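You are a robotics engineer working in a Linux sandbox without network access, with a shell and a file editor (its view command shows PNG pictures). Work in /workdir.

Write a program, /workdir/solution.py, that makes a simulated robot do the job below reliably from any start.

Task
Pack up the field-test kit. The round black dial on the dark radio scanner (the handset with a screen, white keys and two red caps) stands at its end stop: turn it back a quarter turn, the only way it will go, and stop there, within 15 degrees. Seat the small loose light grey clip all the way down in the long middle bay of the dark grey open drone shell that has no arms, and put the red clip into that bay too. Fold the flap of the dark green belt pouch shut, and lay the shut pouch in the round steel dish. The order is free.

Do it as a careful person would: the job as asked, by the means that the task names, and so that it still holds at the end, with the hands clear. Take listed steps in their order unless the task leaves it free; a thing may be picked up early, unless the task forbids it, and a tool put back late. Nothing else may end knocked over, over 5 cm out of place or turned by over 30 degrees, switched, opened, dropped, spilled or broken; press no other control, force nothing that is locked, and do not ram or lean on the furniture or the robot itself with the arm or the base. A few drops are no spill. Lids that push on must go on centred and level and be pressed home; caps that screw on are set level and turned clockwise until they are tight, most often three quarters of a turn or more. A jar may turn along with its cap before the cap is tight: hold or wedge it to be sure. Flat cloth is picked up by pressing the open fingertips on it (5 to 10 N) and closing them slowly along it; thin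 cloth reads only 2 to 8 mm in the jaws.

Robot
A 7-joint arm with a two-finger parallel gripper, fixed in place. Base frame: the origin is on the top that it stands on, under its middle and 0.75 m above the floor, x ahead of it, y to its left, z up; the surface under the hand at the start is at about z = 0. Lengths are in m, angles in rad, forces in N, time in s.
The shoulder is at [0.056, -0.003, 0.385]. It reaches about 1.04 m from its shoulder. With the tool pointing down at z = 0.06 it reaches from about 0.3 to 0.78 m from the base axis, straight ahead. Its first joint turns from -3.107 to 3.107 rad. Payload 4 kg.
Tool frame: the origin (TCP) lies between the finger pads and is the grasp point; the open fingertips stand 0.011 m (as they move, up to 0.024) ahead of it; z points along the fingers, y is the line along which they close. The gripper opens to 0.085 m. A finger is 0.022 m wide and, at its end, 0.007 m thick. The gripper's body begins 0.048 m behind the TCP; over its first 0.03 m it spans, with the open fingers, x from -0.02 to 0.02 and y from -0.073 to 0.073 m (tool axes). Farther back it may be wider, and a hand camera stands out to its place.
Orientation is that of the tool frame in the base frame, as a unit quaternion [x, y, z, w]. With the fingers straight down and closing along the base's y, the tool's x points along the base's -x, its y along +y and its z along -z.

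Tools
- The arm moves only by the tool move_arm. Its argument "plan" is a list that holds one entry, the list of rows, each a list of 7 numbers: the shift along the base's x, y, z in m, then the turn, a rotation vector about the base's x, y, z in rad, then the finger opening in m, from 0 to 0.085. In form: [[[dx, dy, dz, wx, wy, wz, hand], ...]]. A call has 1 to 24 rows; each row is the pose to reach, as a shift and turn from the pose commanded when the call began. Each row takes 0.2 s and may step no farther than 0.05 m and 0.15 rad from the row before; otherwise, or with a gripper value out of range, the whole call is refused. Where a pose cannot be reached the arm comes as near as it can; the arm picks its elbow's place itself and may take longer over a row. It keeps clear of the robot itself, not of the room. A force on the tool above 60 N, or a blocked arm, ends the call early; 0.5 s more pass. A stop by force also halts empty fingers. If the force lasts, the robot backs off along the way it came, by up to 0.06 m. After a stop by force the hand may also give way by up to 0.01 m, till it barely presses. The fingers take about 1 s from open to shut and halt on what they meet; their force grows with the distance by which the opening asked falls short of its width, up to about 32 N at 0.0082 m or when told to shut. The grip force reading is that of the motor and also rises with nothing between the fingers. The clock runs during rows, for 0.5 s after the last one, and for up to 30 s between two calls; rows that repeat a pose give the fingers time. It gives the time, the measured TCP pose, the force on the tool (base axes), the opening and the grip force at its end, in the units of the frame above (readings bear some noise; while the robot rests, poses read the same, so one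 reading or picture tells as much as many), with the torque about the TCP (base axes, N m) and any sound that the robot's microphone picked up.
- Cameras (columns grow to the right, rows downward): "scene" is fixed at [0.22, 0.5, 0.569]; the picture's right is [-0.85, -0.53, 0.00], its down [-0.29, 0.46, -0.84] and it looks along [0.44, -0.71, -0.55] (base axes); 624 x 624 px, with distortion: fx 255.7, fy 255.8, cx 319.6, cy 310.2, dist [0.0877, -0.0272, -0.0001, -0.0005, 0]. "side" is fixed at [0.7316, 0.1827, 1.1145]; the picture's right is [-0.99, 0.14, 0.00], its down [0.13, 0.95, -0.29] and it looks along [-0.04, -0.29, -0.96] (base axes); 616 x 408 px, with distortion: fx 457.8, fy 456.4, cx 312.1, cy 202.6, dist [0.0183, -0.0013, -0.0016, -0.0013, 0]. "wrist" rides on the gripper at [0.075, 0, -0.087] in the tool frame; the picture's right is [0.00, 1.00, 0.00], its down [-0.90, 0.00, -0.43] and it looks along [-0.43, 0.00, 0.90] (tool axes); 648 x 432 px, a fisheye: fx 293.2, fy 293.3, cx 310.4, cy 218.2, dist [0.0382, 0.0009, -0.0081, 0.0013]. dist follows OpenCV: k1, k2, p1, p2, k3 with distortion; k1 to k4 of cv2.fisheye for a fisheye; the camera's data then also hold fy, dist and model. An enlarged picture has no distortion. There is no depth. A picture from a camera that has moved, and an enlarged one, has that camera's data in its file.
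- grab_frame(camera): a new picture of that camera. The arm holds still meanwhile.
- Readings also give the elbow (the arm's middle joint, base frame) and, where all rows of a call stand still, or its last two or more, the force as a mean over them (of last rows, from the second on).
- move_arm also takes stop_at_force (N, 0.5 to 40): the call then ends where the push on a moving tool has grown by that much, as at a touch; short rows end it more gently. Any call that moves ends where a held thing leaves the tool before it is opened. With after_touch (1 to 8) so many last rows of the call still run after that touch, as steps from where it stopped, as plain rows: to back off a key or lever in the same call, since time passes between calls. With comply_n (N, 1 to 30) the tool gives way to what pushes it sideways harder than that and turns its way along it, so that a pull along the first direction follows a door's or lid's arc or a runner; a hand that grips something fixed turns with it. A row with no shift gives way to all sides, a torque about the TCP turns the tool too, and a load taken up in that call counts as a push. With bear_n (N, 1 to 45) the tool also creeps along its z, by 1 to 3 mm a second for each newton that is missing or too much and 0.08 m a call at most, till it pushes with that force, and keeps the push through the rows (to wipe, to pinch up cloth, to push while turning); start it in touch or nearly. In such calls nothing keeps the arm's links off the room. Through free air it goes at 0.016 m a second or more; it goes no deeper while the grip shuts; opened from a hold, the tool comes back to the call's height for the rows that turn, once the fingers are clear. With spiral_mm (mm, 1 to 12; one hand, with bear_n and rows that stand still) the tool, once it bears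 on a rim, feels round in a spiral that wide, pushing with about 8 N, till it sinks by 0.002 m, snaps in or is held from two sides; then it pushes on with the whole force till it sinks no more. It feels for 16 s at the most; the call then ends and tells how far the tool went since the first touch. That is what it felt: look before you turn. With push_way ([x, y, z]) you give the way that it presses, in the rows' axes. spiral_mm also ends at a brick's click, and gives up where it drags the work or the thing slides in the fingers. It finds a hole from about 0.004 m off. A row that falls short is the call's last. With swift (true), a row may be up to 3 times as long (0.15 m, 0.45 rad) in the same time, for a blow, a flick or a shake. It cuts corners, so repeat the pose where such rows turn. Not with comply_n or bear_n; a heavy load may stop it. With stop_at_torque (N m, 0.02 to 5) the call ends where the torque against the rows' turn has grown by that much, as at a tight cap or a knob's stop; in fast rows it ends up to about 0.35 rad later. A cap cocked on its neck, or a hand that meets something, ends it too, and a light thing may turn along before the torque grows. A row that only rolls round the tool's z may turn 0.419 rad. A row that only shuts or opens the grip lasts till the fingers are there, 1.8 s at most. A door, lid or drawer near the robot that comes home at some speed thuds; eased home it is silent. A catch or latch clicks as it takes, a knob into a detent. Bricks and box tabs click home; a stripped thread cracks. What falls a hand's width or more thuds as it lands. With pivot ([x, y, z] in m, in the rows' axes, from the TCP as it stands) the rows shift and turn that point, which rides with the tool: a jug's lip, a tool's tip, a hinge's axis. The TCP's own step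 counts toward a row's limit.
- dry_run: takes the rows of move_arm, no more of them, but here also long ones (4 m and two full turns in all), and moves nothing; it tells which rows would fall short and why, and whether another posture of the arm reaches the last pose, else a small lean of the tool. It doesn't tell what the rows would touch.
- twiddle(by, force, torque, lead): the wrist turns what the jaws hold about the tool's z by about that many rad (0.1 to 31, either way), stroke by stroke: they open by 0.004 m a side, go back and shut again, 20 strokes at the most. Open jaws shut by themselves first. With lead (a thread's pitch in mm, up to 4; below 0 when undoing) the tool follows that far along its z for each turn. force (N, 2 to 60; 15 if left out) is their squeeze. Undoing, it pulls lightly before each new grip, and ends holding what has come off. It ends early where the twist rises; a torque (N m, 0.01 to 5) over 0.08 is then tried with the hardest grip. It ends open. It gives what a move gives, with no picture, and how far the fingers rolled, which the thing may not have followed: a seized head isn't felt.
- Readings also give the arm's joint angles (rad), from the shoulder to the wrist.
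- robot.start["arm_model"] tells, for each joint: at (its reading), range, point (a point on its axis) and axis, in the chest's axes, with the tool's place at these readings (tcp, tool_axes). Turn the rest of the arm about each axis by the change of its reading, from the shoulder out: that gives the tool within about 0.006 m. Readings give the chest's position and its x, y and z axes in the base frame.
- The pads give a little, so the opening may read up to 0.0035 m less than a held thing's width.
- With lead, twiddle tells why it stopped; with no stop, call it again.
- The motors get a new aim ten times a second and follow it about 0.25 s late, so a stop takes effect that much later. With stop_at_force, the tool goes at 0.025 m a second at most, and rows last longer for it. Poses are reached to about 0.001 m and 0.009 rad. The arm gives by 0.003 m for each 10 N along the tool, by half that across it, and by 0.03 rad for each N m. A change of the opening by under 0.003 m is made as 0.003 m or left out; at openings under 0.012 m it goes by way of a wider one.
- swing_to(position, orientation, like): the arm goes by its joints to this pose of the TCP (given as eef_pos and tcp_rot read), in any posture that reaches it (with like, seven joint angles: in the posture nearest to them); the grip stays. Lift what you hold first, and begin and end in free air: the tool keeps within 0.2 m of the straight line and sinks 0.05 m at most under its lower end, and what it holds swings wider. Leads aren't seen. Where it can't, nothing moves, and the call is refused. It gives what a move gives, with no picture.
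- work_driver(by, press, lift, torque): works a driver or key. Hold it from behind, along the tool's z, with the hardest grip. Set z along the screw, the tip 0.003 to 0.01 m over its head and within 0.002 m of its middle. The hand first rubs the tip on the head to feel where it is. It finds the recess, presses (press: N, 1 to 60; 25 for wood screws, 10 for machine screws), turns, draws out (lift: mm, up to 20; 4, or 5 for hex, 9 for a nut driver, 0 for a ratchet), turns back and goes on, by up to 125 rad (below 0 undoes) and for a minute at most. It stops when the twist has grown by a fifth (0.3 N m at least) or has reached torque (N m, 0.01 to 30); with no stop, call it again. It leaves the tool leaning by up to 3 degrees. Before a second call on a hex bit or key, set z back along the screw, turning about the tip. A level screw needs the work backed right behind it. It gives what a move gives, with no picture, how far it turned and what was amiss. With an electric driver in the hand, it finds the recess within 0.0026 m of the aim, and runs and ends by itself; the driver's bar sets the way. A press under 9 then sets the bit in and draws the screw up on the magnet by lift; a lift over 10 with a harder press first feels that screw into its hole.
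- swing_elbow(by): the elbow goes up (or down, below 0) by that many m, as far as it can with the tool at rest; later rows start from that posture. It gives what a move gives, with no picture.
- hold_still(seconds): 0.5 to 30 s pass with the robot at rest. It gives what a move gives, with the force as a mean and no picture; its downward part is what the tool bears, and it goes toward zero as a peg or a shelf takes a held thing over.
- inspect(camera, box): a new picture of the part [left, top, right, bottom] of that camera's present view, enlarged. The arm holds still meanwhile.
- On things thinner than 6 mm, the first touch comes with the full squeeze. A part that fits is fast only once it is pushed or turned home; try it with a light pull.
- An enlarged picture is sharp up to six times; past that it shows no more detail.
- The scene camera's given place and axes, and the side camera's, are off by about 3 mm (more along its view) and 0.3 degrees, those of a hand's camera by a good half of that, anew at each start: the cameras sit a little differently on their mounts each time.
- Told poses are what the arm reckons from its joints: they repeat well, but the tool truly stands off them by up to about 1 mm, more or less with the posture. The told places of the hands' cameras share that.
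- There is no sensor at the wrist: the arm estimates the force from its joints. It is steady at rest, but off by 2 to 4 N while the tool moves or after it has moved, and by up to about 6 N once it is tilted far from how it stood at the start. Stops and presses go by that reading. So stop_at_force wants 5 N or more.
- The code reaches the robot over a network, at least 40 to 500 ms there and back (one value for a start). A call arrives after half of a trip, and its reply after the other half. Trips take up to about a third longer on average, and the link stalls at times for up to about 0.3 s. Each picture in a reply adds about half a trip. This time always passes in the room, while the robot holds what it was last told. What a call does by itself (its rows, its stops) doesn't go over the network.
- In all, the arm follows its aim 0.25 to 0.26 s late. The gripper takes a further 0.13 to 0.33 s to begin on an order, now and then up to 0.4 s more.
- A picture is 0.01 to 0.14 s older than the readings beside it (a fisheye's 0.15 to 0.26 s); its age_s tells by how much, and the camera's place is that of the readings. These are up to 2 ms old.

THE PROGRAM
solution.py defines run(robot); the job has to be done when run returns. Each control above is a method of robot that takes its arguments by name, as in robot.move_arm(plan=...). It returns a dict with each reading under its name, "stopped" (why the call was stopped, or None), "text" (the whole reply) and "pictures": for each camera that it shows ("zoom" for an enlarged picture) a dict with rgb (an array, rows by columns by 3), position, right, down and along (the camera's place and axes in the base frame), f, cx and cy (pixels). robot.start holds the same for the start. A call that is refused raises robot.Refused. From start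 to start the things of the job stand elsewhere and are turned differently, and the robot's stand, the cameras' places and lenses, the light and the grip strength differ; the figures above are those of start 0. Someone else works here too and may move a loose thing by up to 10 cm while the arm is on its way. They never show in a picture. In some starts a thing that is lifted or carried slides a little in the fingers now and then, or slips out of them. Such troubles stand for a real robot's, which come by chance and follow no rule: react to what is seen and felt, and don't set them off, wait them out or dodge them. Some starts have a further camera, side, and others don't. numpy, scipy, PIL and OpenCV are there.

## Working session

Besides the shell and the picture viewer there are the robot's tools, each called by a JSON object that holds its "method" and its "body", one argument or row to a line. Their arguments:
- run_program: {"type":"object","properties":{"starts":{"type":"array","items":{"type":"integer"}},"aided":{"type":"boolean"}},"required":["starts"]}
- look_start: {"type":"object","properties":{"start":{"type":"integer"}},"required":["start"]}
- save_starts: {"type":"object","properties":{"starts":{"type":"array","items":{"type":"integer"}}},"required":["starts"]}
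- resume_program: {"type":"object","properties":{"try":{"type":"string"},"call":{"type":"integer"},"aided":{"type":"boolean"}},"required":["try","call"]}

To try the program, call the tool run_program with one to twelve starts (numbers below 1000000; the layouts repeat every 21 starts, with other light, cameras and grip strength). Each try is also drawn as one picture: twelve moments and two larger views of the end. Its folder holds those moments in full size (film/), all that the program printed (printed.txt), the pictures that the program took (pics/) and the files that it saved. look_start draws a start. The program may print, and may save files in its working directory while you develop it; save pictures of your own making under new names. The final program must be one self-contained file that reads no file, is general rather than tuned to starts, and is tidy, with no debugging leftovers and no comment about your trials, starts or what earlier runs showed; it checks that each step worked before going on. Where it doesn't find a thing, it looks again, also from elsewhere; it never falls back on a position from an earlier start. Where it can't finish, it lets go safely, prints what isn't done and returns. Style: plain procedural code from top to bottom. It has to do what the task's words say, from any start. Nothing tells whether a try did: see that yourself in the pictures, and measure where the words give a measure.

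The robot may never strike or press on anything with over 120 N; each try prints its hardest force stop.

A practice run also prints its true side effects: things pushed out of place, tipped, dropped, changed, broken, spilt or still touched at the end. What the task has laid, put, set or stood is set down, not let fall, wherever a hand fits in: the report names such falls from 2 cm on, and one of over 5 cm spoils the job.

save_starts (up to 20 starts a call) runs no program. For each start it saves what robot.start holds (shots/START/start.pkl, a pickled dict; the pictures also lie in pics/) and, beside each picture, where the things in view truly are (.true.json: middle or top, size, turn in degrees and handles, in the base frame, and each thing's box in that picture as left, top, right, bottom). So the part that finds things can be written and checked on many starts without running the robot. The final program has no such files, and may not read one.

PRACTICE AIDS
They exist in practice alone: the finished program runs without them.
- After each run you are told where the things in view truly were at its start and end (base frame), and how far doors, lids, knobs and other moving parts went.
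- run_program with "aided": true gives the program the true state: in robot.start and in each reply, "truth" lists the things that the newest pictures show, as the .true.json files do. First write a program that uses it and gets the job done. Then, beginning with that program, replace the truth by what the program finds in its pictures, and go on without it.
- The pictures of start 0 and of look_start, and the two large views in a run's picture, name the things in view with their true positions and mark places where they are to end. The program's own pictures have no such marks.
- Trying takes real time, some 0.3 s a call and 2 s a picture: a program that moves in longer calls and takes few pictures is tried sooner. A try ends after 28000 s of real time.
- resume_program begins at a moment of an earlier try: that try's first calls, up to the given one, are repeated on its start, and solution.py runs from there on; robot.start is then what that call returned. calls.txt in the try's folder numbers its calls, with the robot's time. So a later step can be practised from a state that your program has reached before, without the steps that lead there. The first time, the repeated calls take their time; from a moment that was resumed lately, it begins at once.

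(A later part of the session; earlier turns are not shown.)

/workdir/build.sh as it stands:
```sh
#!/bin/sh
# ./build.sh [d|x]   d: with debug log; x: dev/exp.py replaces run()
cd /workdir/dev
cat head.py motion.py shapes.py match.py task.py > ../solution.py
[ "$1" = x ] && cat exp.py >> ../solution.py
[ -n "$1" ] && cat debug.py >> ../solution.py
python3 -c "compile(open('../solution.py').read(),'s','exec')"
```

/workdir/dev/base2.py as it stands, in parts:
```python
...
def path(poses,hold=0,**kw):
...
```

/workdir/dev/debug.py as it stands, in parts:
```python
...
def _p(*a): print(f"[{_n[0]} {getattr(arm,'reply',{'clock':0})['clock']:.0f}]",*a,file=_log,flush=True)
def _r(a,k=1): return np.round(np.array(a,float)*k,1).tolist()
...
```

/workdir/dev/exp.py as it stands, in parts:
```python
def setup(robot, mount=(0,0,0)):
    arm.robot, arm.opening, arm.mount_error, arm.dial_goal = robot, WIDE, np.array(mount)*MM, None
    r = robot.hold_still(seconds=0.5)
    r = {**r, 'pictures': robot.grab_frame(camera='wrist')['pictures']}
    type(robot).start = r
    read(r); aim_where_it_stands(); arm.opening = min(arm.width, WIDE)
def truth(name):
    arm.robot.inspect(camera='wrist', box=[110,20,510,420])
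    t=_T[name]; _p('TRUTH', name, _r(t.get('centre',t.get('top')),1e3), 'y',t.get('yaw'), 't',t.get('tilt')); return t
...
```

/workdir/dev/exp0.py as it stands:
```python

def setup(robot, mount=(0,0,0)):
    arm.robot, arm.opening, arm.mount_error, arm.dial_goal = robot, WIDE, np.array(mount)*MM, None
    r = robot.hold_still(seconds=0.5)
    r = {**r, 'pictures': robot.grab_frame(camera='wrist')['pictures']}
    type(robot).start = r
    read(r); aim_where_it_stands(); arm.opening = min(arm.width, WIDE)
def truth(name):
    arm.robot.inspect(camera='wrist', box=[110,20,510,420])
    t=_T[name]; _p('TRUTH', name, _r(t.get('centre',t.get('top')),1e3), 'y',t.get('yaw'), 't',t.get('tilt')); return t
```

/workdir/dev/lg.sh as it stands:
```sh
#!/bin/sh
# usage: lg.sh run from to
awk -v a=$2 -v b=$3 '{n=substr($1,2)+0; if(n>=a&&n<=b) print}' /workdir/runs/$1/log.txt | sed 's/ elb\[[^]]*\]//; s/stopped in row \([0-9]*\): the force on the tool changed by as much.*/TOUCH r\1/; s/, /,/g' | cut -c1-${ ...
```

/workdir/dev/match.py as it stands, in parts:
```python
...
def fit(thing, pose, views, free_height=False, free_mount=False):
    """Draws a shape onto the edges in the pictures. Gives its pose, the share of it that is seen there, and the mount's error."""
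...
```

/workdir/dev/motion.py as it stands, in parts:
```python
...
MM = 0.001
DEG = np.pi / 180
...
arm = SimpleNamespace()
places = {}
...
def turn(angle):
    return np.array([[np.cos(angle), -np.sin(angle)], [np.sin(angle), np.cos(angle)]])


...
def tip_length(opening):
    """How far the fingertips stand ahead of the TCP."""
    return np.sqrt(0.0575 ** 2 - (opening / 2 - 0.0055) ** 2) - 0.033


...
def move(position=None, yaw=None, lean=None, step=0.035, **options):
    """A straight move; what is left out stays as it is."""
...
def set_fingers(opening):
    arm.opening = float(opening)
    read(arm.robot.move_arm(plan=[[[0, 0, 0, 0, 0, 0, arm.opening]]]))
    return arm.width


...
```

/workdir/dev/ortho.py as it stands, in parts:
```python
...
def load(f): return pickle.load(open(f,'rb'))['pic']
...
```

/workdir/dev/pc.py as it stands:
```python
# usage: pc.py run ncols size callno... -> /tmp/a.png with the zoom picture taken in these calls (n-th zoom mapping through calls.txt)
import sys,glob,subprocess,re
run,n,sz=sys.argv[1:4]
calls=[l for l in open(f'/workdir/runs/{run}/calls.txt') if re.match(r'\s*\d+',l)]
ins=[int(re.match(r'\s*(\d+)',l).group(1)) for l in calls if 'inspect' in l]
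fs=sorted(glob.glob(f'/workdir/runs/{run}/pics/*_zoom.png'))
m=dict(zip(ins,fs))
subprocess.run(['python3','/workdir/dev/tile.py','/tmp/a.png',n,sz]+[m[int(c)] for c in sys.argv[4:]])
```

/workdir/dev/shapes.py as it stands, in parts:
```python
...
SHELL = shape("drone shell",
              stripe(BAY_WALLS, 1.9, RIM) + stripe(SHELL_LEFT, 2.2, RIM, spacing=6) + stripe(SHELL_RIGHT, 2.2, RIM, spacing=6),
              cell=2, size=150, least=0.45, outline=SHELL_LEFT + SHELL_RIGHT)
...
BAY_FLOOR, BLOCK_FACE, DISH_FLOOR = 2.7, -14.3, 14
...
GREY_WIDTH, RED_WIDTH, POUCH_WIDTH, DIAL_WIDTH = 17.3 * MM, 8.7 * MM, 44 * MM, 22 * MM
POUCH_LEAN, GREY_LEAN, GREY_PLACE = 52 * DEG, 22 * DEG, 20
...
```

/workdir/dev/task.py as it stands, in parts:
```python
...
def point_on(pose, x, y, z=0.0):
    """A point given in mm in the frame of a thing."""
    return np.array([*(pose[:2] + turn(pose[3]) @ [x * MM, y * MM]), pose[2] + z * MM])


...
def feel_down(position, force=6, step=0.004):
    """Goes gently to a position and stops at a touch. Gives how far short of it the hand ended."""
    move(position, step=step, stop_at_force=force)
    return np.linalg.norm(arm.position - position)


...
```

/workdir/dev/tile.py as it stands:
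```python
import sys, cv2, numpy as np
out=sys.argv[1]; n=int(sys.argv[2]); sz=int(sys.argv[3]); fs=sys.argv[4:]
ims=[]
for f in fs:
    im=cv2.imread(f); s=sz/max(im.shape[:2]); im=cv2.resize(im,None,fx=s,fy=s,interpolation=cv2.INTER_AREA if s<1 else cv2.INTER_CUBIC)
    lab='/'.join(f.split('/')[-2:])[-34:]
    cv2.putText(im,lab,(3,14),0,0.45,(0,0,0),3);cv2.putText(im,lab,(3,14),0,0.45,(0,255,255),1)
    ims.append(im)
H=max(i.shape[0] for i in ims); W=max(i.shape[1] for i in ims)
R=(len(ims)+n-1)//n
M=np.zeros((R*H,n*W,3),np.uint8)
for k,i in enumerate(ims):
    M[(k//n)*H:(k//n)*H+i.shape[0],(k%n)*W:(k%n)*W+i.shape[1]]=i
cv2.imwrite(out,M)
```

```bash
cd /workdir && grep -E "=====|TRUTH|fingers 0 |\] F " runs/014_start7/log.txt | cut -c1-120
```

```text
[4 118] ===== 0 23 52
[7 131]  follow True p[474.5, -144.0, 76.3] J[0.2, 1.1, 0.0, 1.8, -2.1, -1.0, 0.3] elb[0.43, 0.08, 0.57] w58.3 err [-0.1
[8 134]  follow True p[474.5, -143.9, 36.3] J[0.2, 1.2, 0.0, 1.8, -2.0, -0.9, 0.2] elb[0.44, 0.09, 0.54] w58.3 err [-0.1
[9 136]  fingers 0 43.1 21.7 [2.2, 2.2, 2.2]
[11 140]  follow True p[474.5, -143.8, 96.3] J[0.2, 1.1, 0.0, 1.8, -2.1, -1.0, 0.3] elb[0.42, 0.08, 0.59] w43.1 err [-0.
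[12 140] TRUTH nylon belt pouch [472.0, -164.0, 76.0] y 84.0 t 0
[13 140] F [2.2, 2.2, 2.1] [0.4, 2.3, -0.6]
[14 140] TRUTH nylon belt pouch [472.0, -164.0, 76.0] y 85.0 t 0
[15 151]  follow True p[474.1, -144.3, 37.2] J[0.2, 1.2, 0.0, 1.8, -2.0, -0.9, 0.2] elb[0.44, 0.09, 0.54] w43.1 err [-0.
[17 155]  follow True p[473.9, -144.5, 150.2] J[0.2, 0.9, -0.0, 1.9, -2.1, -1.1, 0.4] elb[0.39, 0.07, 0.64] w58.3 err [-
[20 164] ===== 8 23 52
[23 175]  follow True p[472.7, -153.5, 77.0] J[0.2, 1.1, 0.0, 1.8, -2.0, -1.0, 0.3] elb[0.43, 0.08, 0.57] w58.3 err [0.1
[24 178]  follow True p[472.7, -153.1, 36.5] J[0.2, 1.2, 0.0, 1.8, -2.0, -0.9, 0.2] elb[0.44, 0.08, 0.54] w58.3 err [0.1
[25 180]  fingers 0 43.1 21.4 [0.7, 1.3, 2.7]
[27 184]  follow True p[472.0, -152.8, 96.7] J[0.2, 1.1, 0.0, 1.8, -2.0, -1.0, 0.3] elb[0.42, 0.07, 0.59] w43.1 err [-0.
[28 184] TRUTH nylon belt pouch [471.0, -165.0, 76.0] y 85.0 t 0
[29 184] F [0.6, 1.3, 2.7] [0.3, 1.2, -2.0]
[30 184] TRUTH nylon belt pouch [471.0, -165.0, 76.0] y 85.0 t 0
[31 196]  follow True p[473.2, -152.8, 37.4] J[0.2, 1.2, 0.0, 1.8, -2.0, -0.9, 0.2] elb[0.44, 0.08, 0.54] w43.1 err [0.6
[33 199]  follow True p[472.3, -153.6, 150.8] J[0.2, 0.9, -0.0, 1.9, -2.1, -1.0, 0.4] elb[0.39, 0.06, 0.64] w58.3 err [-
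[36 208] ===== 8 14 52
[39 219]  follow True p[471.2, -154.4, 67.0] J[0.2, 1.1, 0.0, 1.8, -2.0, -1.0, 0.2] elb[0.43, 0.08, 0.56] w58.1 err [0.2
[40 222]  follow True p[471.0, -153.9, 27.1] J[0.2, 1.2, 0.0, 1.8, -2.0, -0.9, 0.2] elb[0.45, 0.08, 0.53] w58.1 err [0.0
[41 224]  fingers 0 43.1 21.4 [1.4, 1.6, 1.1]
[43 228]  follow False p[470.8, -154.6, 87.6] J[0.2, 1.1, 0.0, 1.8, -2.0, -1.0, 0.3] elb[0.42, 0.07, 0.58] w27.5 err [-0
[44 228] TRUTH nylon belt pouch [471.0, -161.0, 16.0] y 86.0 t 0
[45 228] F [1.4, 1.7, 1.1] [1.5, 2.7, 1.2]
[46 228] TRUTH nylon belt pouch [471.0, -161.0, 16.0] y 86.0 t 0
[47 239]  follow False p[471.5, -153.6, 55.3] J[0.2, 1.2, 0.0, 1.8, -2.0, -1.0, 0.2] elb[0.44, 0.09, 0.55] w0.0 err [0.5
[49 244]  follow False p[471.0, -154.2, 123.4] J[0.2, 1.0, 0.0, 1.9, -2.0, -1.0, 0.3] elb[0.4, 0.07, 0.62] w58.3 err [-0
[51 247]  follow True p[471.0, -153.9, 150.2] J[0.2, 0.9, -0.0, 1.9, -2.1, -1.0, 0.4] elb[0.39, 0.06, 0.64] w85.1 err [0
[53 254] ===== 16 14 52
[56 266]  follow True p[471.1, -159.1, 66.7] J[0.2, 1.1, 0.0, 1.9, -2.0, -0.9, 0.2] elb[0.43, 0.08, 0.57] w58.3 err [0.4
[57 269]  follow True p[470.6, -158.7, 26.9] J[0.2, 1.2, 0.0, 1.8, -1.9, -0.9, 0.2] elb[0.45, 0.08, 0.53] w58.3 err [-0.
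[58 271]  fingers 0 42.9 21.7 [0.1, 1.7, 0.6]
[60 274]  follow True p[470.8, -158.8, 87.9] J[0.2, 1.1, 0.0, 1.9, -2.0, -1.0, 0.2] elb[0.42, 0.07, 0.59] w42.9 err [0.1
[61 274] TRUTH nylon belt pouch [471.0, -163.0, 76.0] y 87.0 t 0
[62 274] F [0.0, 1.8, 0.6] [0.7, 2.2, 0.1]
[63 274] TRUTH nylon belt pouch [471.0, -163.0, 76.0] y 87.0 t 0
[64 286]  follow True p[470.6, -159.3, 28.1] J[0.2, 1.2, 0.0, 1.8, -1.9, -0.9, 0.2] elb[0.45, 0.08, 0.53] w42.9 err [-0.
[66 290]  follow True p[470.3, -159.2, 150.0] J[0.2, 0.9, -0.0, 1.9, -2.0, -1.0, 0.4] elb[0.39, 0.06, 0.64] w58.1 err [-
[69 299] ===== 22 14 52
[72 310]  follow True p[469.1, -165.6, 67.3] J[0.2, 1.1, 0.0, 1.9, -1.9, -0.9, 0.2] elb[0.43, 0.08, 0.57] w58.1 err [-0.
[73 313]  follow True p[469.4, -165.6, 27.3] J[0.2, 1.2, 0.1, 1.8, -1.9, -0.9, 0.1] elb[0.45, 0.08, 0.53] w58.1 err [0.0
[74 315]  fingers 0 42.9 21.3 [-1.2, 2.0, 2.4]
[76 319]  follow True p[468.6, -165.8, 87.7] J[0.2, 1.1, 0.0, 1.9, -1.9, -0.9, 0.2] elb[0.42, 0.07, 0.59] w42.9 err [-0.
[77 319] TRUTH nylon belt pouch [470.0, -163.0, 75.0] y 87.0 t 0
[78 319] F [-0.7, 2.1, 2.5] [0.4, 2.1, 0.5]
[79 319] TRUTH nylon belt pouch [469.0, -163.0, 75.0] y 88.0 t 0
[80 330]  follow True p[470.0, -165.7, 28.6] J[0.2, 1.2, 0.1, 1.8, -1.9, -0.9, 0.1] elb[0.45, 0.08, 0.53] w42.9 err [0.6
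[82 334]  follow True p[469.3, -165.2, 150.0] J[0.2, 0.9, 0.0, 1.9, -2.0, -1.0, 0.3] elb[0.39, 0.06, 0.64] w58.1 err [-0
[85 342] ===== 0 14 52
[88 354]  follow True p[469.1, -144.2, 67.5] J[0.3, 1.1, 0.0, 1.9, -2.0, -0.9, 0.2] elb[0.43, 0.09, 0.57] w58.1 err [-0.
[89 357]  follow True p[469.4, -144.9, 26.8] J[0.3, 1.2, 0.1, 1.8, -1.9, -0.9, 0.1] elb[0.44, 0.1, 0.53] w58.1 err [0.0,
[90 359]  fingers 0 43.1 21.8 [0.0, 2.1, 1.8]
[92 363]  follow True p[469.1, -144.6, 87.9] J[0.3, 1.1, 0.0, 1.9, -2.0, -0.9, 0.2] elb[0.42, 0.09, 0.59] w43.1 err [-0.
[93 363] TRUTH nylon belt pouch [469.0, -165.0, 76.0] y 88.0 t 0
[94 363] F [-0.1, 2.1, 1.7] [1.4, 2.5, -2.4]
[95 363] TRUTH nylon belt pouch [469.0, -164.0, 76.0] y 88.0 t 0
[96 374]  follow True p[469.4, -144.6, 27.9] J[0.3, 1.2, 0.1, 1.8, -1.9, -0.9, 0.1] elb[0.44, 0.1, 0.53] w43.1 err [0.0,
[98 378]  follow True p[468.3, -144.5, 150.7] J[0.2, 0.9, 0.0, 1.9, -2.0, -1.0, 0.3] elb[0.39, 0.07, 0.64] w58.3 err [-1
[101 386] ===== 8 14 35
[104 398]  follow True p[467.4, -158.0, 71.7] J[0.1, 0.9, 0.1, 2.0, -2.0, -0.6, 0.4] elb[0.4, 0.02, 0.63] w58.3 err [-0.
[105 401]  follow True p[468.2, -157.6, 32.0] J[0.1, 1.0, 0.1, 1.9, -1.9, -0.6, 0.3] elb[0.42, 0.03, 0.6] w58.3 err [0.1
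[106 403]  fingers 0 43.1 21.8 [-1.9, 2.7, 3.4]
[108 406]  follow True p[467.9, -157.7, 92.2] J[0.1, 0.9, 0.0, 2.0, -2.0, -0.6, 0.5] elb[0.39, 0.02, 0.65] w43.1 err [-0
[109 406] TRUTH nylon belt pouch [468.0, -165.0, 76.0] y 88.0 t 0
[110 406] F [-1.9, 2.9, 3.4] [-0.6, 2.7, -0.1]
[111 406] TRUTH nylon belt pouch [468.0, -165.0, 76.0] y 88.0 t 0
[112 418]  follow True p[468.6, -157.8, 33.1] J[0.1, 1.0, 0.1, 1.9, -1.9, -0.6, 0.3] elb[0.42, 0.04, 0.6] w42.9 err [0.5
[114 422]  follow True p[468.0, -158.1, 150.7] J[0.0, 0.8, -0.0, 2.0, -2.1, -0.8, 0.6] elb[0.35, 0.0, 0.69] w58.1 err [-
```

```bash
cd /workdir
cat dev/exp0.py > dev/exp.py; cat >> dev/exp.py <<'E'
def run(robot):
    setup(robot, (-1.1,-1.3,1.1)); arm.opening=0
    shell=np.array([0.6482,-0.0608,0,-131*DEG]); places[SHELL.name]=shell
    def tr():
        t=truth('grey printed clip'); _p('   bay', _r((np.array(t['centre'][:2])-[0.647,-0.063])@turn(-131*DEG),1e3))
    up = np.array([-np.sin(GREY_LEAN), np.cos(GREY_LEAN)])
    x, z = turn(GREY_LEAN) @ [8.6, 10] + up * tip_length(GREY_WIDTH) / MM + [GREY_PLACE, BAY_FLOOR]
    goal=point_on(shell, x, -0.5, z)
    tr()
    move(goal+[0,0,0.004],step=0.004); tr()
    feel_down(goal - [0, 0, 0.003], force=5, step=0.003); tr()
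    set_fingers(0.0205); tr()
    for k in range(4):
        move(arm.aim[0]+[0,0,0.004]); tr()
E
./build.sh x
```

```text
(no output)
```

{"method": "resume_program", "body": {
  "try": "013_start3",
  "call": 69,
  "aided": true
}}

```text
start 3: the program ran to its end; ended at 177 s after 17 calls; force stops 0; side effects: parts dish was pushed out of place; picture: runs/015_start3/film.png
truly, at the start (base frame, m): scanner tuning dial middle [0.847, -0.235, 0.034], turned to 180.0 degrees (shut 0.0, open 180.0); grey printed clip middle [0.542, 0.114, 0.01], turned -173.0 degrees; spare shell bay top [0.647, -0.063, 0.002], turned -131.0 degrees; red printed clip middle [0.53, -0.018, 0.011], turned 62.0 degrees; pouch flap middle [0.537, -0.076, 0.019], turned to -0.0 degrees (shut 93.0, open 0.0); nylon belt pouch middle [0.529, -0.153, 0.016], turned 84.0 degrees; steel parts dish middle [1.032, -0.042, 0.021], turned 143.0 degrees; desktop computer middle [0.237, -0.473, 0.341], turned -178.0 degrees; computer power button middle [0.171, -0.435, 0.147], slid to -0.0 (shut 0.0, open 0.002); lid middle [0.493, -0.379, 0.099], turned 155.0 degrees; pocket notebook middle [0.459, -0.399, 0.072], turned -178.0 degrees; monitor riser middle [0.237, -0.453, 0.069], turned -178.0 degrees; earbud case lid middle [0.21, -0.405, 0.066], turned to -0.0 degrees (shut 0.0, open 110.0); earbud case middle [0.188, -0.406, 0.066], turned -178.0 degrees; f five key middle [0.333, -0.307, 0.01], slid to -0.0 (shut 0.0, open 0.001); f four key middle [0.359, -0.306, 0.01], slid to -0.0 (shut 0.0, open 0.001)
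truly, at the end (base frame, m): scanner tuning dial middle [0.847, -0.235, 0.034], turned to 180.0 degrees (shut 0.0, open 180.0); grey printed clip middle [0.633, -0.081, 0.012], turned 6.0 degrees; spare shell bay top [0.647, -0.063, 0.002], turned -131.0 degrees; red printed clip middle [0.53, -0.018, 0.011], turned 62.0 degrees; pouch flap middle [1.04, -0.022, 0.069], turned to 93.0 degrees (shut 93.0, open 0.0); nylon belt pouch middle [1.067, -0.022, 0.047], turned -177.0 degrees; steel parts dish middle [1.1, -0.012, 0.021], turned 141.0 degrees; spare drone shell middle [0.64, -0.072, 0.016], turned 180.0 degrees; printed socket block middle [0.665, -0.048, 0.017], turned 180.0 degrees; small screwdriver middle [0.676, -0.016, 0.005], turned 167.0 degrees; jumper wire bag middle [0.653, -0.167, 0.001], turned 180.0 degrees; printer spares bag middle [0.769, -0.101, 0.012], turned -64.0 degrees; plastic spatula middle [0.672, 0.072, 0.011], turned 1.0 degrees; handwritten note middle [0.698, -0.217, 0.001], its own corners [[0.794, -0.155, 0.001], [0.696, -0.103, 0.0], [0.603, -0.28, 0.002], [0.7, -0.332, 0.001]], 100% lying open; shim bag middle [0.615, -0.244, 0.001], turned 180.0 degrees; marker cap middle [0.793, -0.154, 0.006], turned -34.0 degrees
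truly, parts that move: scanner tuning dial turns from 0 (shut) to 180 (open) degrees: 180 at the start, 180 to 180 on the way, 180 at the end; pouch flap turns from 93 (shut) to 0 (open) degrees: -0 at the start, -0 to 93 on the way, 93 at the end; computer power button slides from 0 (shut) to 2 (open) mm: -0 at the start, -0 to -0 on the way, -0 at the end; earbud case lid turns from 0 (shut) to 110 (open) degrees: -0 at the start, -0 to -0 on the way, -0 at the end; f five key slides from 0 (shut) to 1 (open) mm: -0 at the start, -0 to -0 on the way, -0 at the end; f four key slides from 0 (shut) to 1 (open) mm: -0 at the start, -0 to -0 on the way, -0 at the end; left control key slides from 0 (shut) to 1 (open) mm: -0 at the start, -0 to -0 on the way, -0 at the end; left shift key slides from 0 (shut) to 1 (open) mm: -0 at the start, -0 to -0 on the way, -0 at the end
```

```bash
cd /workdir && dev/lg.sh 015_start3 0 100 130 | sed 's/ J\[[^]]*\]//'; python3 dev/tile.py /tmp/a.png 4 400 $(ls runs/015_start3/pics/*zoom.png | tail -8)
```

```text
[3 167] TRUTH grey printed clip [634.0,-80.0,52.0] y 5.0 t 19
[3 167]    bay [21.4,1.3]
[4 170]  follow True p[638.5,-71.5,41.9] w17.3 err [0.6,0.4,0.1] F [1.4,-0.2,0.2]  
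[5 170] TRUTH grey printed clip [635.0,-79.0,19.0] y 5.0 t 19
[5 170]    bay [19.9,1.4]
[6 172]  follow False p[638.9,-71.3,36.7] w17.3 err [1.0,0.6,1.9] F [1.2,-1.0,1.0] TOUCH r3
[7 172] TRUTH grey printed clip [635.0,-79.0,14.0] y 5.0 t 19
[7 172]    bay [19.9,1.4]
[8 173]  fingers 0.0205 20.3 0.0 [1.9,-0.3,0.7]
[9 173] TRUTH grey printed clip [634.0,-80.0,13.0] y 5.0 t 14
[9 173]    bay [21.4,1.3]
[10 174]  follow True p[638.1,-71.3,41.1] w20.3 err [-0.8,0.0,0.4] F [0.3,0.2,-0.4]  
[11 174] TRUTH grey printed clip [633.0,-81.0,12.0] y 6.0 t 0
[11 174]    bay [22.8,1.2]
[12 175]  follow True p[638.0,-71.4,45.1] w20.3 err [-0.9,-0.1,0.4] F [0.7,-0.4,-1.4]  
[13 175] TRUTH grey printed clip [633.0,-81.0,12.0] y 6.0 t 0
[13 175]    bay [22.8,1.2]
[14 176]  follow True p[638.7,-71.4,49.4] w20.3 err [-0.2,-0.1,0.7] F [2.1,-0.4,-0.7]  
[15 176] TRUTH grey printed clip [633.0,-81.0,12.0] y 6.0 t 0
[15 176]    bay [22.8,1.2]
[16 177]  follow True p[638.4,-71.5,53.2] w20.3 err [-0.5,-0.2,0.5] F [2.8,0.2,-2.4]  
[17 177] TRUTH grey printed clip [633.0,-81.0,12.0] y 6.0 t 0
[17 177]    bay [22.8,1.2]
```

View /tmp/a.png

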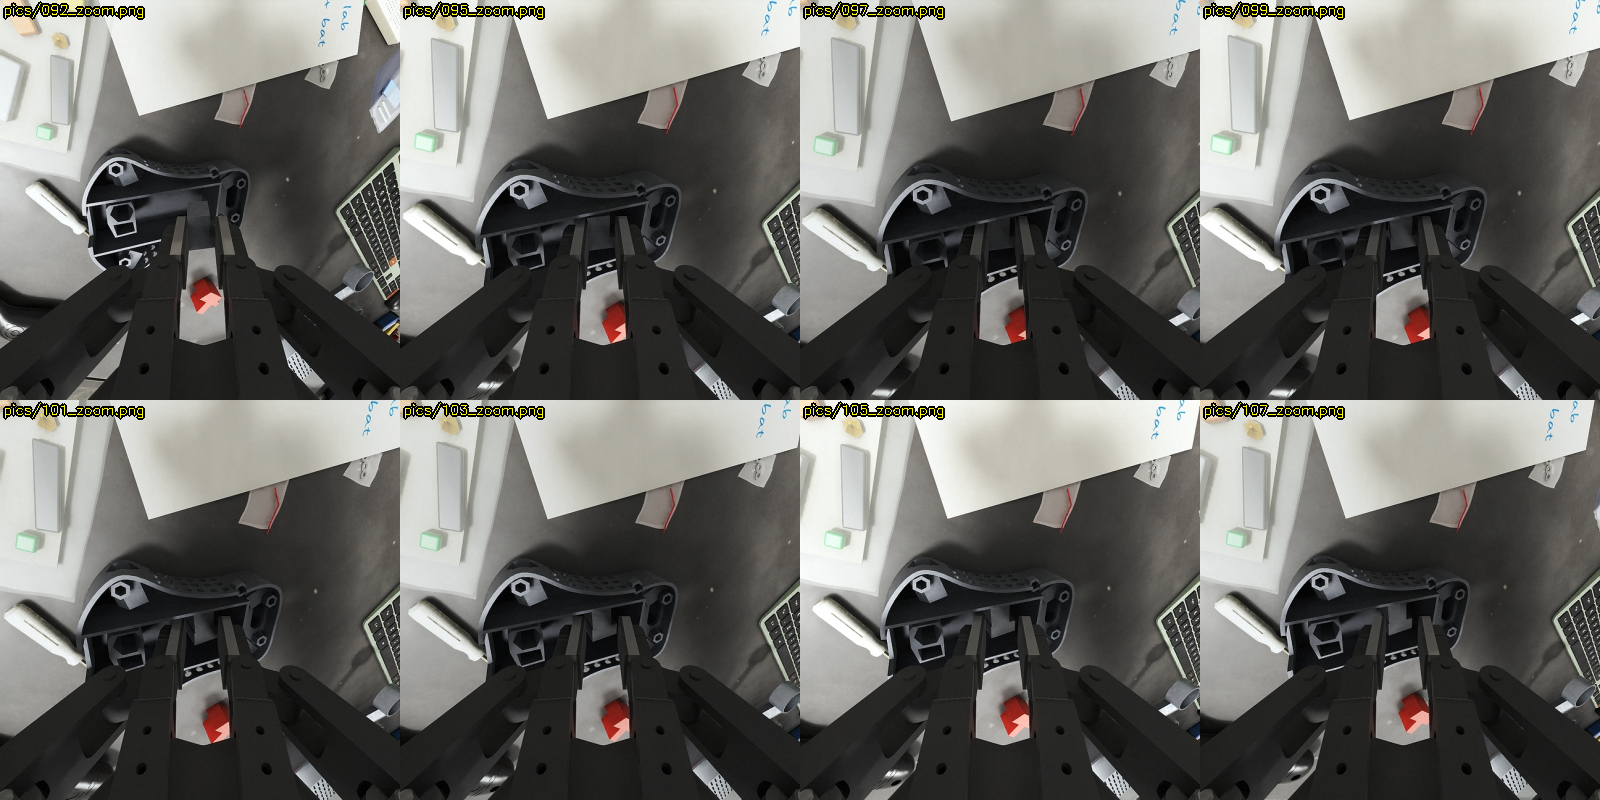

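```bash
cd /workdir && dev/lg.sh 013_start5 75 88 150| sed 's/ J\[[^]]*\]//'; python3 dev/pc.py 013_start5 3 520 80 87 95 && cp /tmp/a.png /tmp/b.png && python3 dev/pc.py 013_start4 3 520 67 87 95 && python3 dev/tile.py /tmp/c.png 1 1560 /tmp/b.png /tmp/a.png
```

```text
[75 172] spot grey clip 0.015 [0.91,0.61,0.51] ([628.8,-83.4,2.7],-40.9) truth [631.0,-83.0,12.0] y6.0 t0 
[76 172]  swing [497.1,-82.8,150.6] [-0.2,0.7,0.0,1.8,-0.0,0.6,0.0] 
[77 174] spot red clip 0.015 [0.88,0.34,0.26] ([524.5,-89.1,0.0],145.8) truth [525.0,-90.0,11.0] y116.0 t0 
[78 174]  swing [510.9,-83.3,149.9] [-0.2,0.7,0.0,1.8,-0.0,0.7,-0.4] 
[79 178]  follow True p[511.0,-83.1,88.5] w85.2 err [-0.1,-0.1,0.0] F [-1.0,-0.2,1.4]  
[80 178] spot red clip 0.015 [0.87,0.35,0.86] ([524.7,-89.3,0.0],145.7) truth [525.0,-90.0,11.0] y116.0 t0 
[81 180]  fingers 0.02 19.6 0.1 [-1.0,0.0,1.0]
[82 181]  follow True p[511.5,-83.2,67.2] w19.6 err [0.2,0.0,0.7] F [-0.5,0.1,1.9]  
[83 183]  follow True p[511.7,-83.6,38.5] w19.6 err [0.4,-0.4,0.0] F [-0.6,-0.2,0.6]  
[84 184]  fingers 0 8.9 32.2 [-0.5,-0.5,0.7]
[85 186]  follow True p[511.2,-83.4,83.6] w8.9 err [-0.1,-0.2,0.1] F [-0.2,-0.6,-0.5]  
[86 189]  follow True p[640.3,-73.3,83.4] w8.9 err [0.4,-0.4,-0.1] F [-1.8,-0.6,1.1]  
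[87 189] spot drone shell 0.015 [0.73,0.36,0.36] ([647.9,-61.4,0.0],-130.9) truth [647.0,-63.0,2.0] y-131.0 t 
[88 190]  follow True p[640.3,-73.5,77.8] w8.9 err [0.6,-0.4,-0.7] F [-0.6,-0.5,1.9]  
```

View /tmp/c.png

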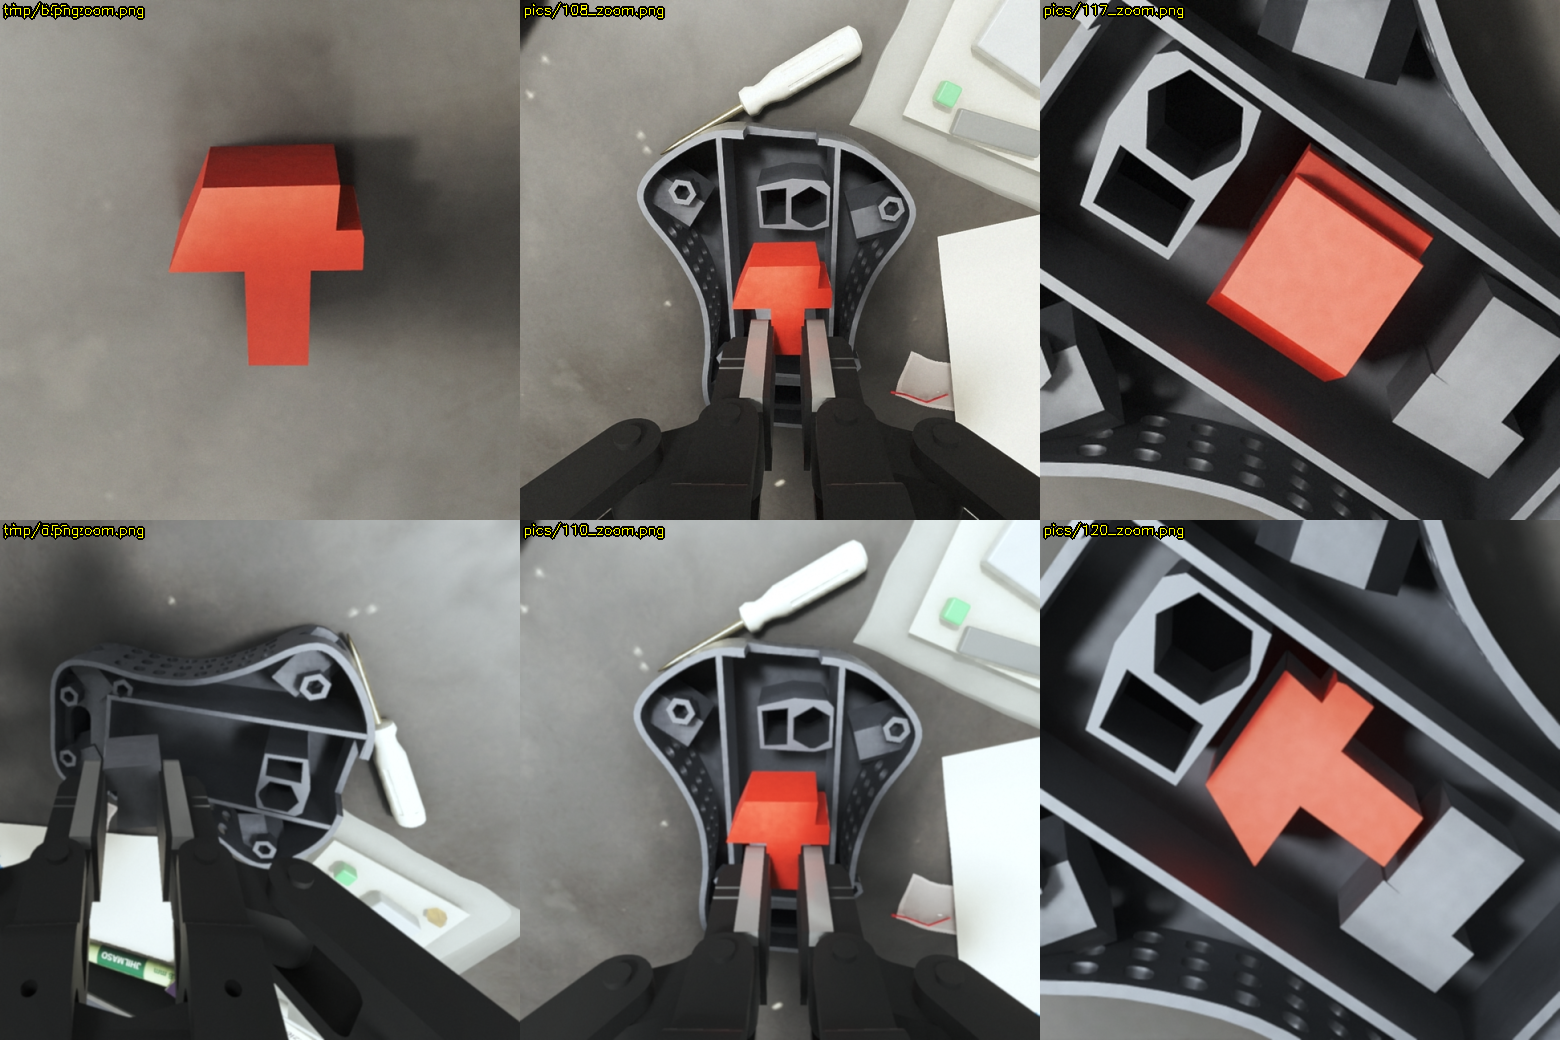

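```bash
cd /workdir && cat dev/exp0.py > dev/exp.py; cat >> dev/exp.py <<'E'
def run(robot):
    setup(robot, (0,0,0)); arm.opening=0
    def tr():
        t=truth('red printed clip'); _p('   hand', _r((np.array(t['centre'])-arm.position)@arm.axes,1e3), t)
    tr()
    for k in range(8):
        move(arm.aim[0]+[-0.06*(-1)**k,0,0.01],step=0.015); tr()
E
./build.sh x
```

```text
(no output)
```

{"method": "resume_program", "body": {
  "try": "013_start5",
  "call": 84,
  "aided": true
}}

```text
start 5: the program ran to its end; ended at 201 s after 19 calls; force stops 0; side effects: red clip is still touched; picture: runs/016_start5/film.png
truly, at the start (base frame, m): scanner tuning dial middle [0.847, -0.235, 0.034], turned to 180.0 degrees (shut 0.0, open 180.0); grey printed clip middle [0.501, 0.025, 0.01], turned 38.0 degrees; spare shell bay top [0.647, -0.063, 0.002], turned -131.0 degrees; red printed clip middle [0.525, -0.09, 0.011], turned 116.0 degrees; pouch flap middle [0.522, -0.218, 0.019], turned to -0.0 degrees (shut 93.0, open 0.0); nylon belt pouch middle [0.585, -0.176, 0.016], turned -146.0 degrees; steel parts dish middle [0.993, -0.038, 0.021], turned 21.0 degrees; vented cover middle [0.321, -0.019, 0.046], turned 180.0 degrees; drone frame middle [0.337, -0.015, 0.03], turned 180.0 degrees; plastic spatula middle [0.672, 0.072, 0.011], turned 1.0 degrees; spare drone shell middle [0.64, -0.072, 0.016], turned 180.0 degrees; printed socket block middle [0.665, -0.048, 0.017], turned 180.0 degrees; left control key middle [0.437, -0.21, 0.005], slid to -0.0 (shut 0.0, open 0.001); small screwdriver middle [0.676, -0.016, 0.005], turned 167.0 degrees; function key middle [0.412, -0.211, 0.005], slid to -0.0 (shut 0.0, open 0.001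); left alt key middle [0.387, -0.212, 0.005], slid to -0.0 (shut 0.0, open 0.001)
truly, at the end (base frame, m): scanner tuning dial middle [0.847, -0.235, 0.034], turned to 180.0 degrees (shut 0.0, open 180.0); grey printed clip middle [0.631, -0.083, 0.012], turned 6.0 degrees; spare shell bay top [0.647, -0.063, 0.002], turned -131.0 degrees; red printed clip middle [0.527, -0.092, 0.091], turned 116.0 degrees; pouch flap middle [0.961, -0.037, 0.041], turned to 93.0 degrees (shut 93.0, open 0.0); nylon belt pouch middle [0.993, -0.038, 0.03], turned 178.0 degrees; steel parts dish middle [0.993, -0.038, 0.021], turned 21.0 degrees; spare drone shell middle [0.64, -0.072, 0.016], turned 180.0 degrees; left control key middle [0.437, -0.21, 0.005], slid to -0.0 (shut 0.0, open 0.001); printed socket block middle [0.665, -0.048, 0.017], turned 180.0 degrees; left shift key middle [0.44, -0.228, 0.006], slid to -0.0 (shut 0.0, open 0.001); function key middle [0.412, -0.211, 0.005], slid to -0.0 (shut 0.0, open 0.001); jumper wire bag middle [0.653, -0.167, 0.001], turned 180.0 degrees; pipe key middle [0.419, -0.229, 0.006], slid to -0.0 (shut 0.0, open 0.001); caps lock key middle [0.436, -0.246, 0.007], slid to -0.0 (shut 0.0, open 0.001); left alt key middle [0.387, -0.212, 0.005], slid to -0.0 (shut 0.0, open 0.001)
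truly, parts that move: scanner tuning dial turns from 0 (shut) to 180 (open) degrees: 180 at the start, 180 to 180 on the way, 180 at the end; pouch flap turns from 93 (shut) to 0 (open) degrees: -0 at the start, -0 to 93 on the way, 93 at the end; left control key slides from 0 (shut) to 1 (open) mm: -0 at the start, -0 to -0 on the way, -0 at the end; function key slides from 0 (shut) to 1 (open) mm: -0 at the start, -0 to -0 on the way, -0 at the end; left alt key slides from 0 (shut) to 1 (open) mm: -0 at the start, -0 to -0 on the way, -0 at the end; left shift key slides from 0 (shut) to 1 (open) mm: -0 at the start, -0 to -0 on the way, -0 at the end; caps lock key slides from 0 (shut) to 1 (open) mm: -0 at the start, -0 to -0 on the way, -0 at the end; pipe key slides from 0 (shut) to 1 (open) mm: -0 at the start, -0 to -0 on the way, -0 at the end
```

```bash
cd /workdir && dev/lg.sh 016_start5 0 100 250 | sed 's/ J\[[^]]*\]//' | grep -v TRUTH
```

```text
[3 186]    hand [15.0,-2.1,27.4] {'name': 'red printed clip','centre': [0.525,-0.09,0.011],'size': [0.03,0.026,0.021],'yaw': 116.0,'tilt': 2,'foot_top_z': [0.0,0.022]}
[4 188]  follow True p[451.1,-83.3,48.5] w8.9 err [-0.3,0.1,0.1] F [1.6,-0.5,0.2]  
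[5 188]    hand [15.2,-2.1,27.5] {'name': 'red printed clip','centre': [0.465,-0.09,0.021],'size': [0.03,0.026,0.021],'yaw': 116.0,'tilt': 2,'foot_top_z': [0.01,0.032]}
[6 190]  follow True p[511.1,-83.1,58.2] w8.9 err [-0.3,0.3,-0.2] F [-1.0,-1.2,1.1]  
[7 190]    hand [16.8,-1.8,27.2] {'name': 'red printed clip','centre': [0.526,-0.091,0.031],'size': [0.03,0.026,0.021],'yaw': 116.0,'tilt': 1,'foot_top_z': [0.02,0.042]}
[8 192]  follow True p[451.8,-83.5,68.8] w8.9 err [0.4,-0.1,0.4] F [0.8,-0.1,0.0]  
[9 192]    hand [16.8,-2.2,27.8] {'name': 'red printed clip','centre': [0.467,-0.091,0.041],'size': [0.03,0.026,0.021],'yaw': 116.0,'tilt': 1,'foot_top_z': [0.03,0.052]}
[10 193]  follow True p[510.7,-83.5,78.7] w8.9 err [-0.7,-0.1,0.3] F [-1.7,0.7,0.5]  
[11 193]    hand [18.3,-2.1,27.7] {'name': 'red printed clip','centre': [0.527,-0.092,0.051],'size': [0.03,0.026,0.021],'yaw': 116.0,'tilt': 3,'foot_top_z': [0.039,0.062]}
[12 195]  follow True p[450.5,-82.8,88.7] w8.9 err [-0.9,0.6,0.3] F [1.1,-1.6,0.9]  
[13 195]    hand [18.3,-2.4,27.7] {'name': 'red printed clip','centre': [0.467,-0.091,0.061],'size': [0.03,0.026,0.021],'yaw': 116.0,'tilt': 2,'foot_top_z': [0.05,0.072]}
[14 197]  follow True p[511.0,-83.1,98.6] w8.9 err [-0.4,0.3,0.2] F [-2.0,-0.4,-0.8]  
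[15 197]    hand [17.7,-2.4,27.6] {'name': 'red printed clip','centre': [0.527,-0.091,0.071],'size': [0.03,0.026,0.021],'yaw': 116.0,'tilt': 3,'foot_top_z': [0.059,0.082]}
[16 199]  follow True p[451.6,-83.2,108.7] w8.9 err [0.2,0.2,0.3] F [0.2,-0.5,0.5]  
[17 199]    hand [18.5,-1.8,27.7] {'name': 'red printed clip','centre': [0.468,-0.092,0.081],'size': [0.03,0.026,0.021],'yaw': 116.0,'tilt': 3,'foot_top_z': [0.07,0.092]}
[18 201]  follow True p[511.2,-83.0,118.0] w8.9 err [-0.2,0.4,-0.4] F [-1.7,-0.2,0.7]  
[19 201]    hand [18.2,-1.4,27.0] {'name': 'red printed clip','centre': [0.527,-0.092,0.091],'size': [0.03,0.026,0.021],'yaw': 116.0,'tilt': 3,'foot_top_z': [0.079,0.102]}
```

```bash
cd /workdir && cp -r dev dev_v1
cat > /tmp/col.py <<'E'
import sys; sys.path.insert(0,'/workdir/dev')
import re,glob,json,cv2,numpy as np
for s in range(1,11):
    run=f'013_start{s}'
    calls=[l for l in open(f'/workdir/runs/{run}/calls.txt')]
    ins=[int(l.split()[0]) for l in calls if 'inspect' in l]
    m=dict(zip(ins,sorted(glob.glob(f'/workdir/runs/{run}/pics/*_zoom.png'))))
    out=[]
    for name in ('red','grey'):
      k=0
      for l in open(f'/workdir/runs/{run}/log.txt'):
        g=re.match(r'\[(\d+) \d+\] spot %s clip \S+ \[.*?\] \(\[(.*?)\], (\S+)\)'%name,l)
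        if g and k<3:
            k+=1
            im=cv2.imread(m[int(g.group(1))])[:,:,::-1]; v=json.load(open(m[int(g.group(1))][:-3]+'json'))
            p=np.array(eval(g.group(2)))/1e3+[0,0,.02]-v['position']; z=p@v['along']
            c,r=int(v['cx']+v['f']*(p@v['right'])/z),int(v['cy']+v['f']*(p@v['down'])/z)
            out.append(str(im[r-4:r+4,c-4:c+4].reshape(-1,3).mean(0).astype(int).tolist()).replace(' ',''))
      out.append('desk'+str(np.median(im.reshape(-1,3),0).astype(int).tolist()).replace(' ',''))
    print(s,*out)
E
python3 /tmp/col.py; cat runs/013_start1/pics/003_zoom.json | head -c 600
```

```text
1 [254,203,189] [254,189,162] [254,183,161] desk[167,160,150] [234,232,233] [211,211,211] [235,233,232] desk[182,178,173]
2 [254,202,191] [241,160,142] [217,92,73] desk[157,156,155] [191,199,204] [201,210,217] [163,170,177] desk[149,151,150]
3 [254,192,179] [252,164,143] [245,191,181] desk[169,168,164] [234,239,241] [204,208,212] [133,136,142] desk[127,125,120]
4 [249,184,173] [254,172,151] [221,83,66] desk[157,154,151] [222,234,241] [199,209,217] [204,215,224] desk[115,115,110]
5 [238,150,127] [221,130,106] [209,73,55] desk[137,127,119] [217,221,221] [207,211,212] [181,184,186] desk[120,117,109]
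6 [254,189,175] [249,164,142] [232,169,155] desk[154,150,143] [242,245,247] [221,223,227] [203,205,209] desk[111,105,97]
7 [253,189,167] [249,128,97] [254,76,52] desk[81,68,59] [208,198,196] [195,187,185] [233,221,216] desk[163,152,143]
8 [254,183,161] [242,139,113] [254,148,115] desk[128,112,100] [248,242,243] [216,211,212] [211,206,208] desk[124,113,104]
9 [207,149,138] [206,128,111] [193,67,48] desk[86,75,71] [172,178,186] [166,173,180] [150,156,164] desk[76,75,73]
10 [243,165,146] [235,143,120] [210,93,72] desk[129,114,104] [187,187,189] [170,169,172] [159,159,161] desk[101,93,86]
{"position": [0.4692, -0.0711, 0.5945], "right": [-0.1714, -0.9852, 0.0039], "down": [-0.9767, 0.1695, -0.1316], "along": [0.129, -0.0264, -0.9913], "f": 678.1, "cx": 790.8, "cy": 784.2, "age_s": 0.242}
```

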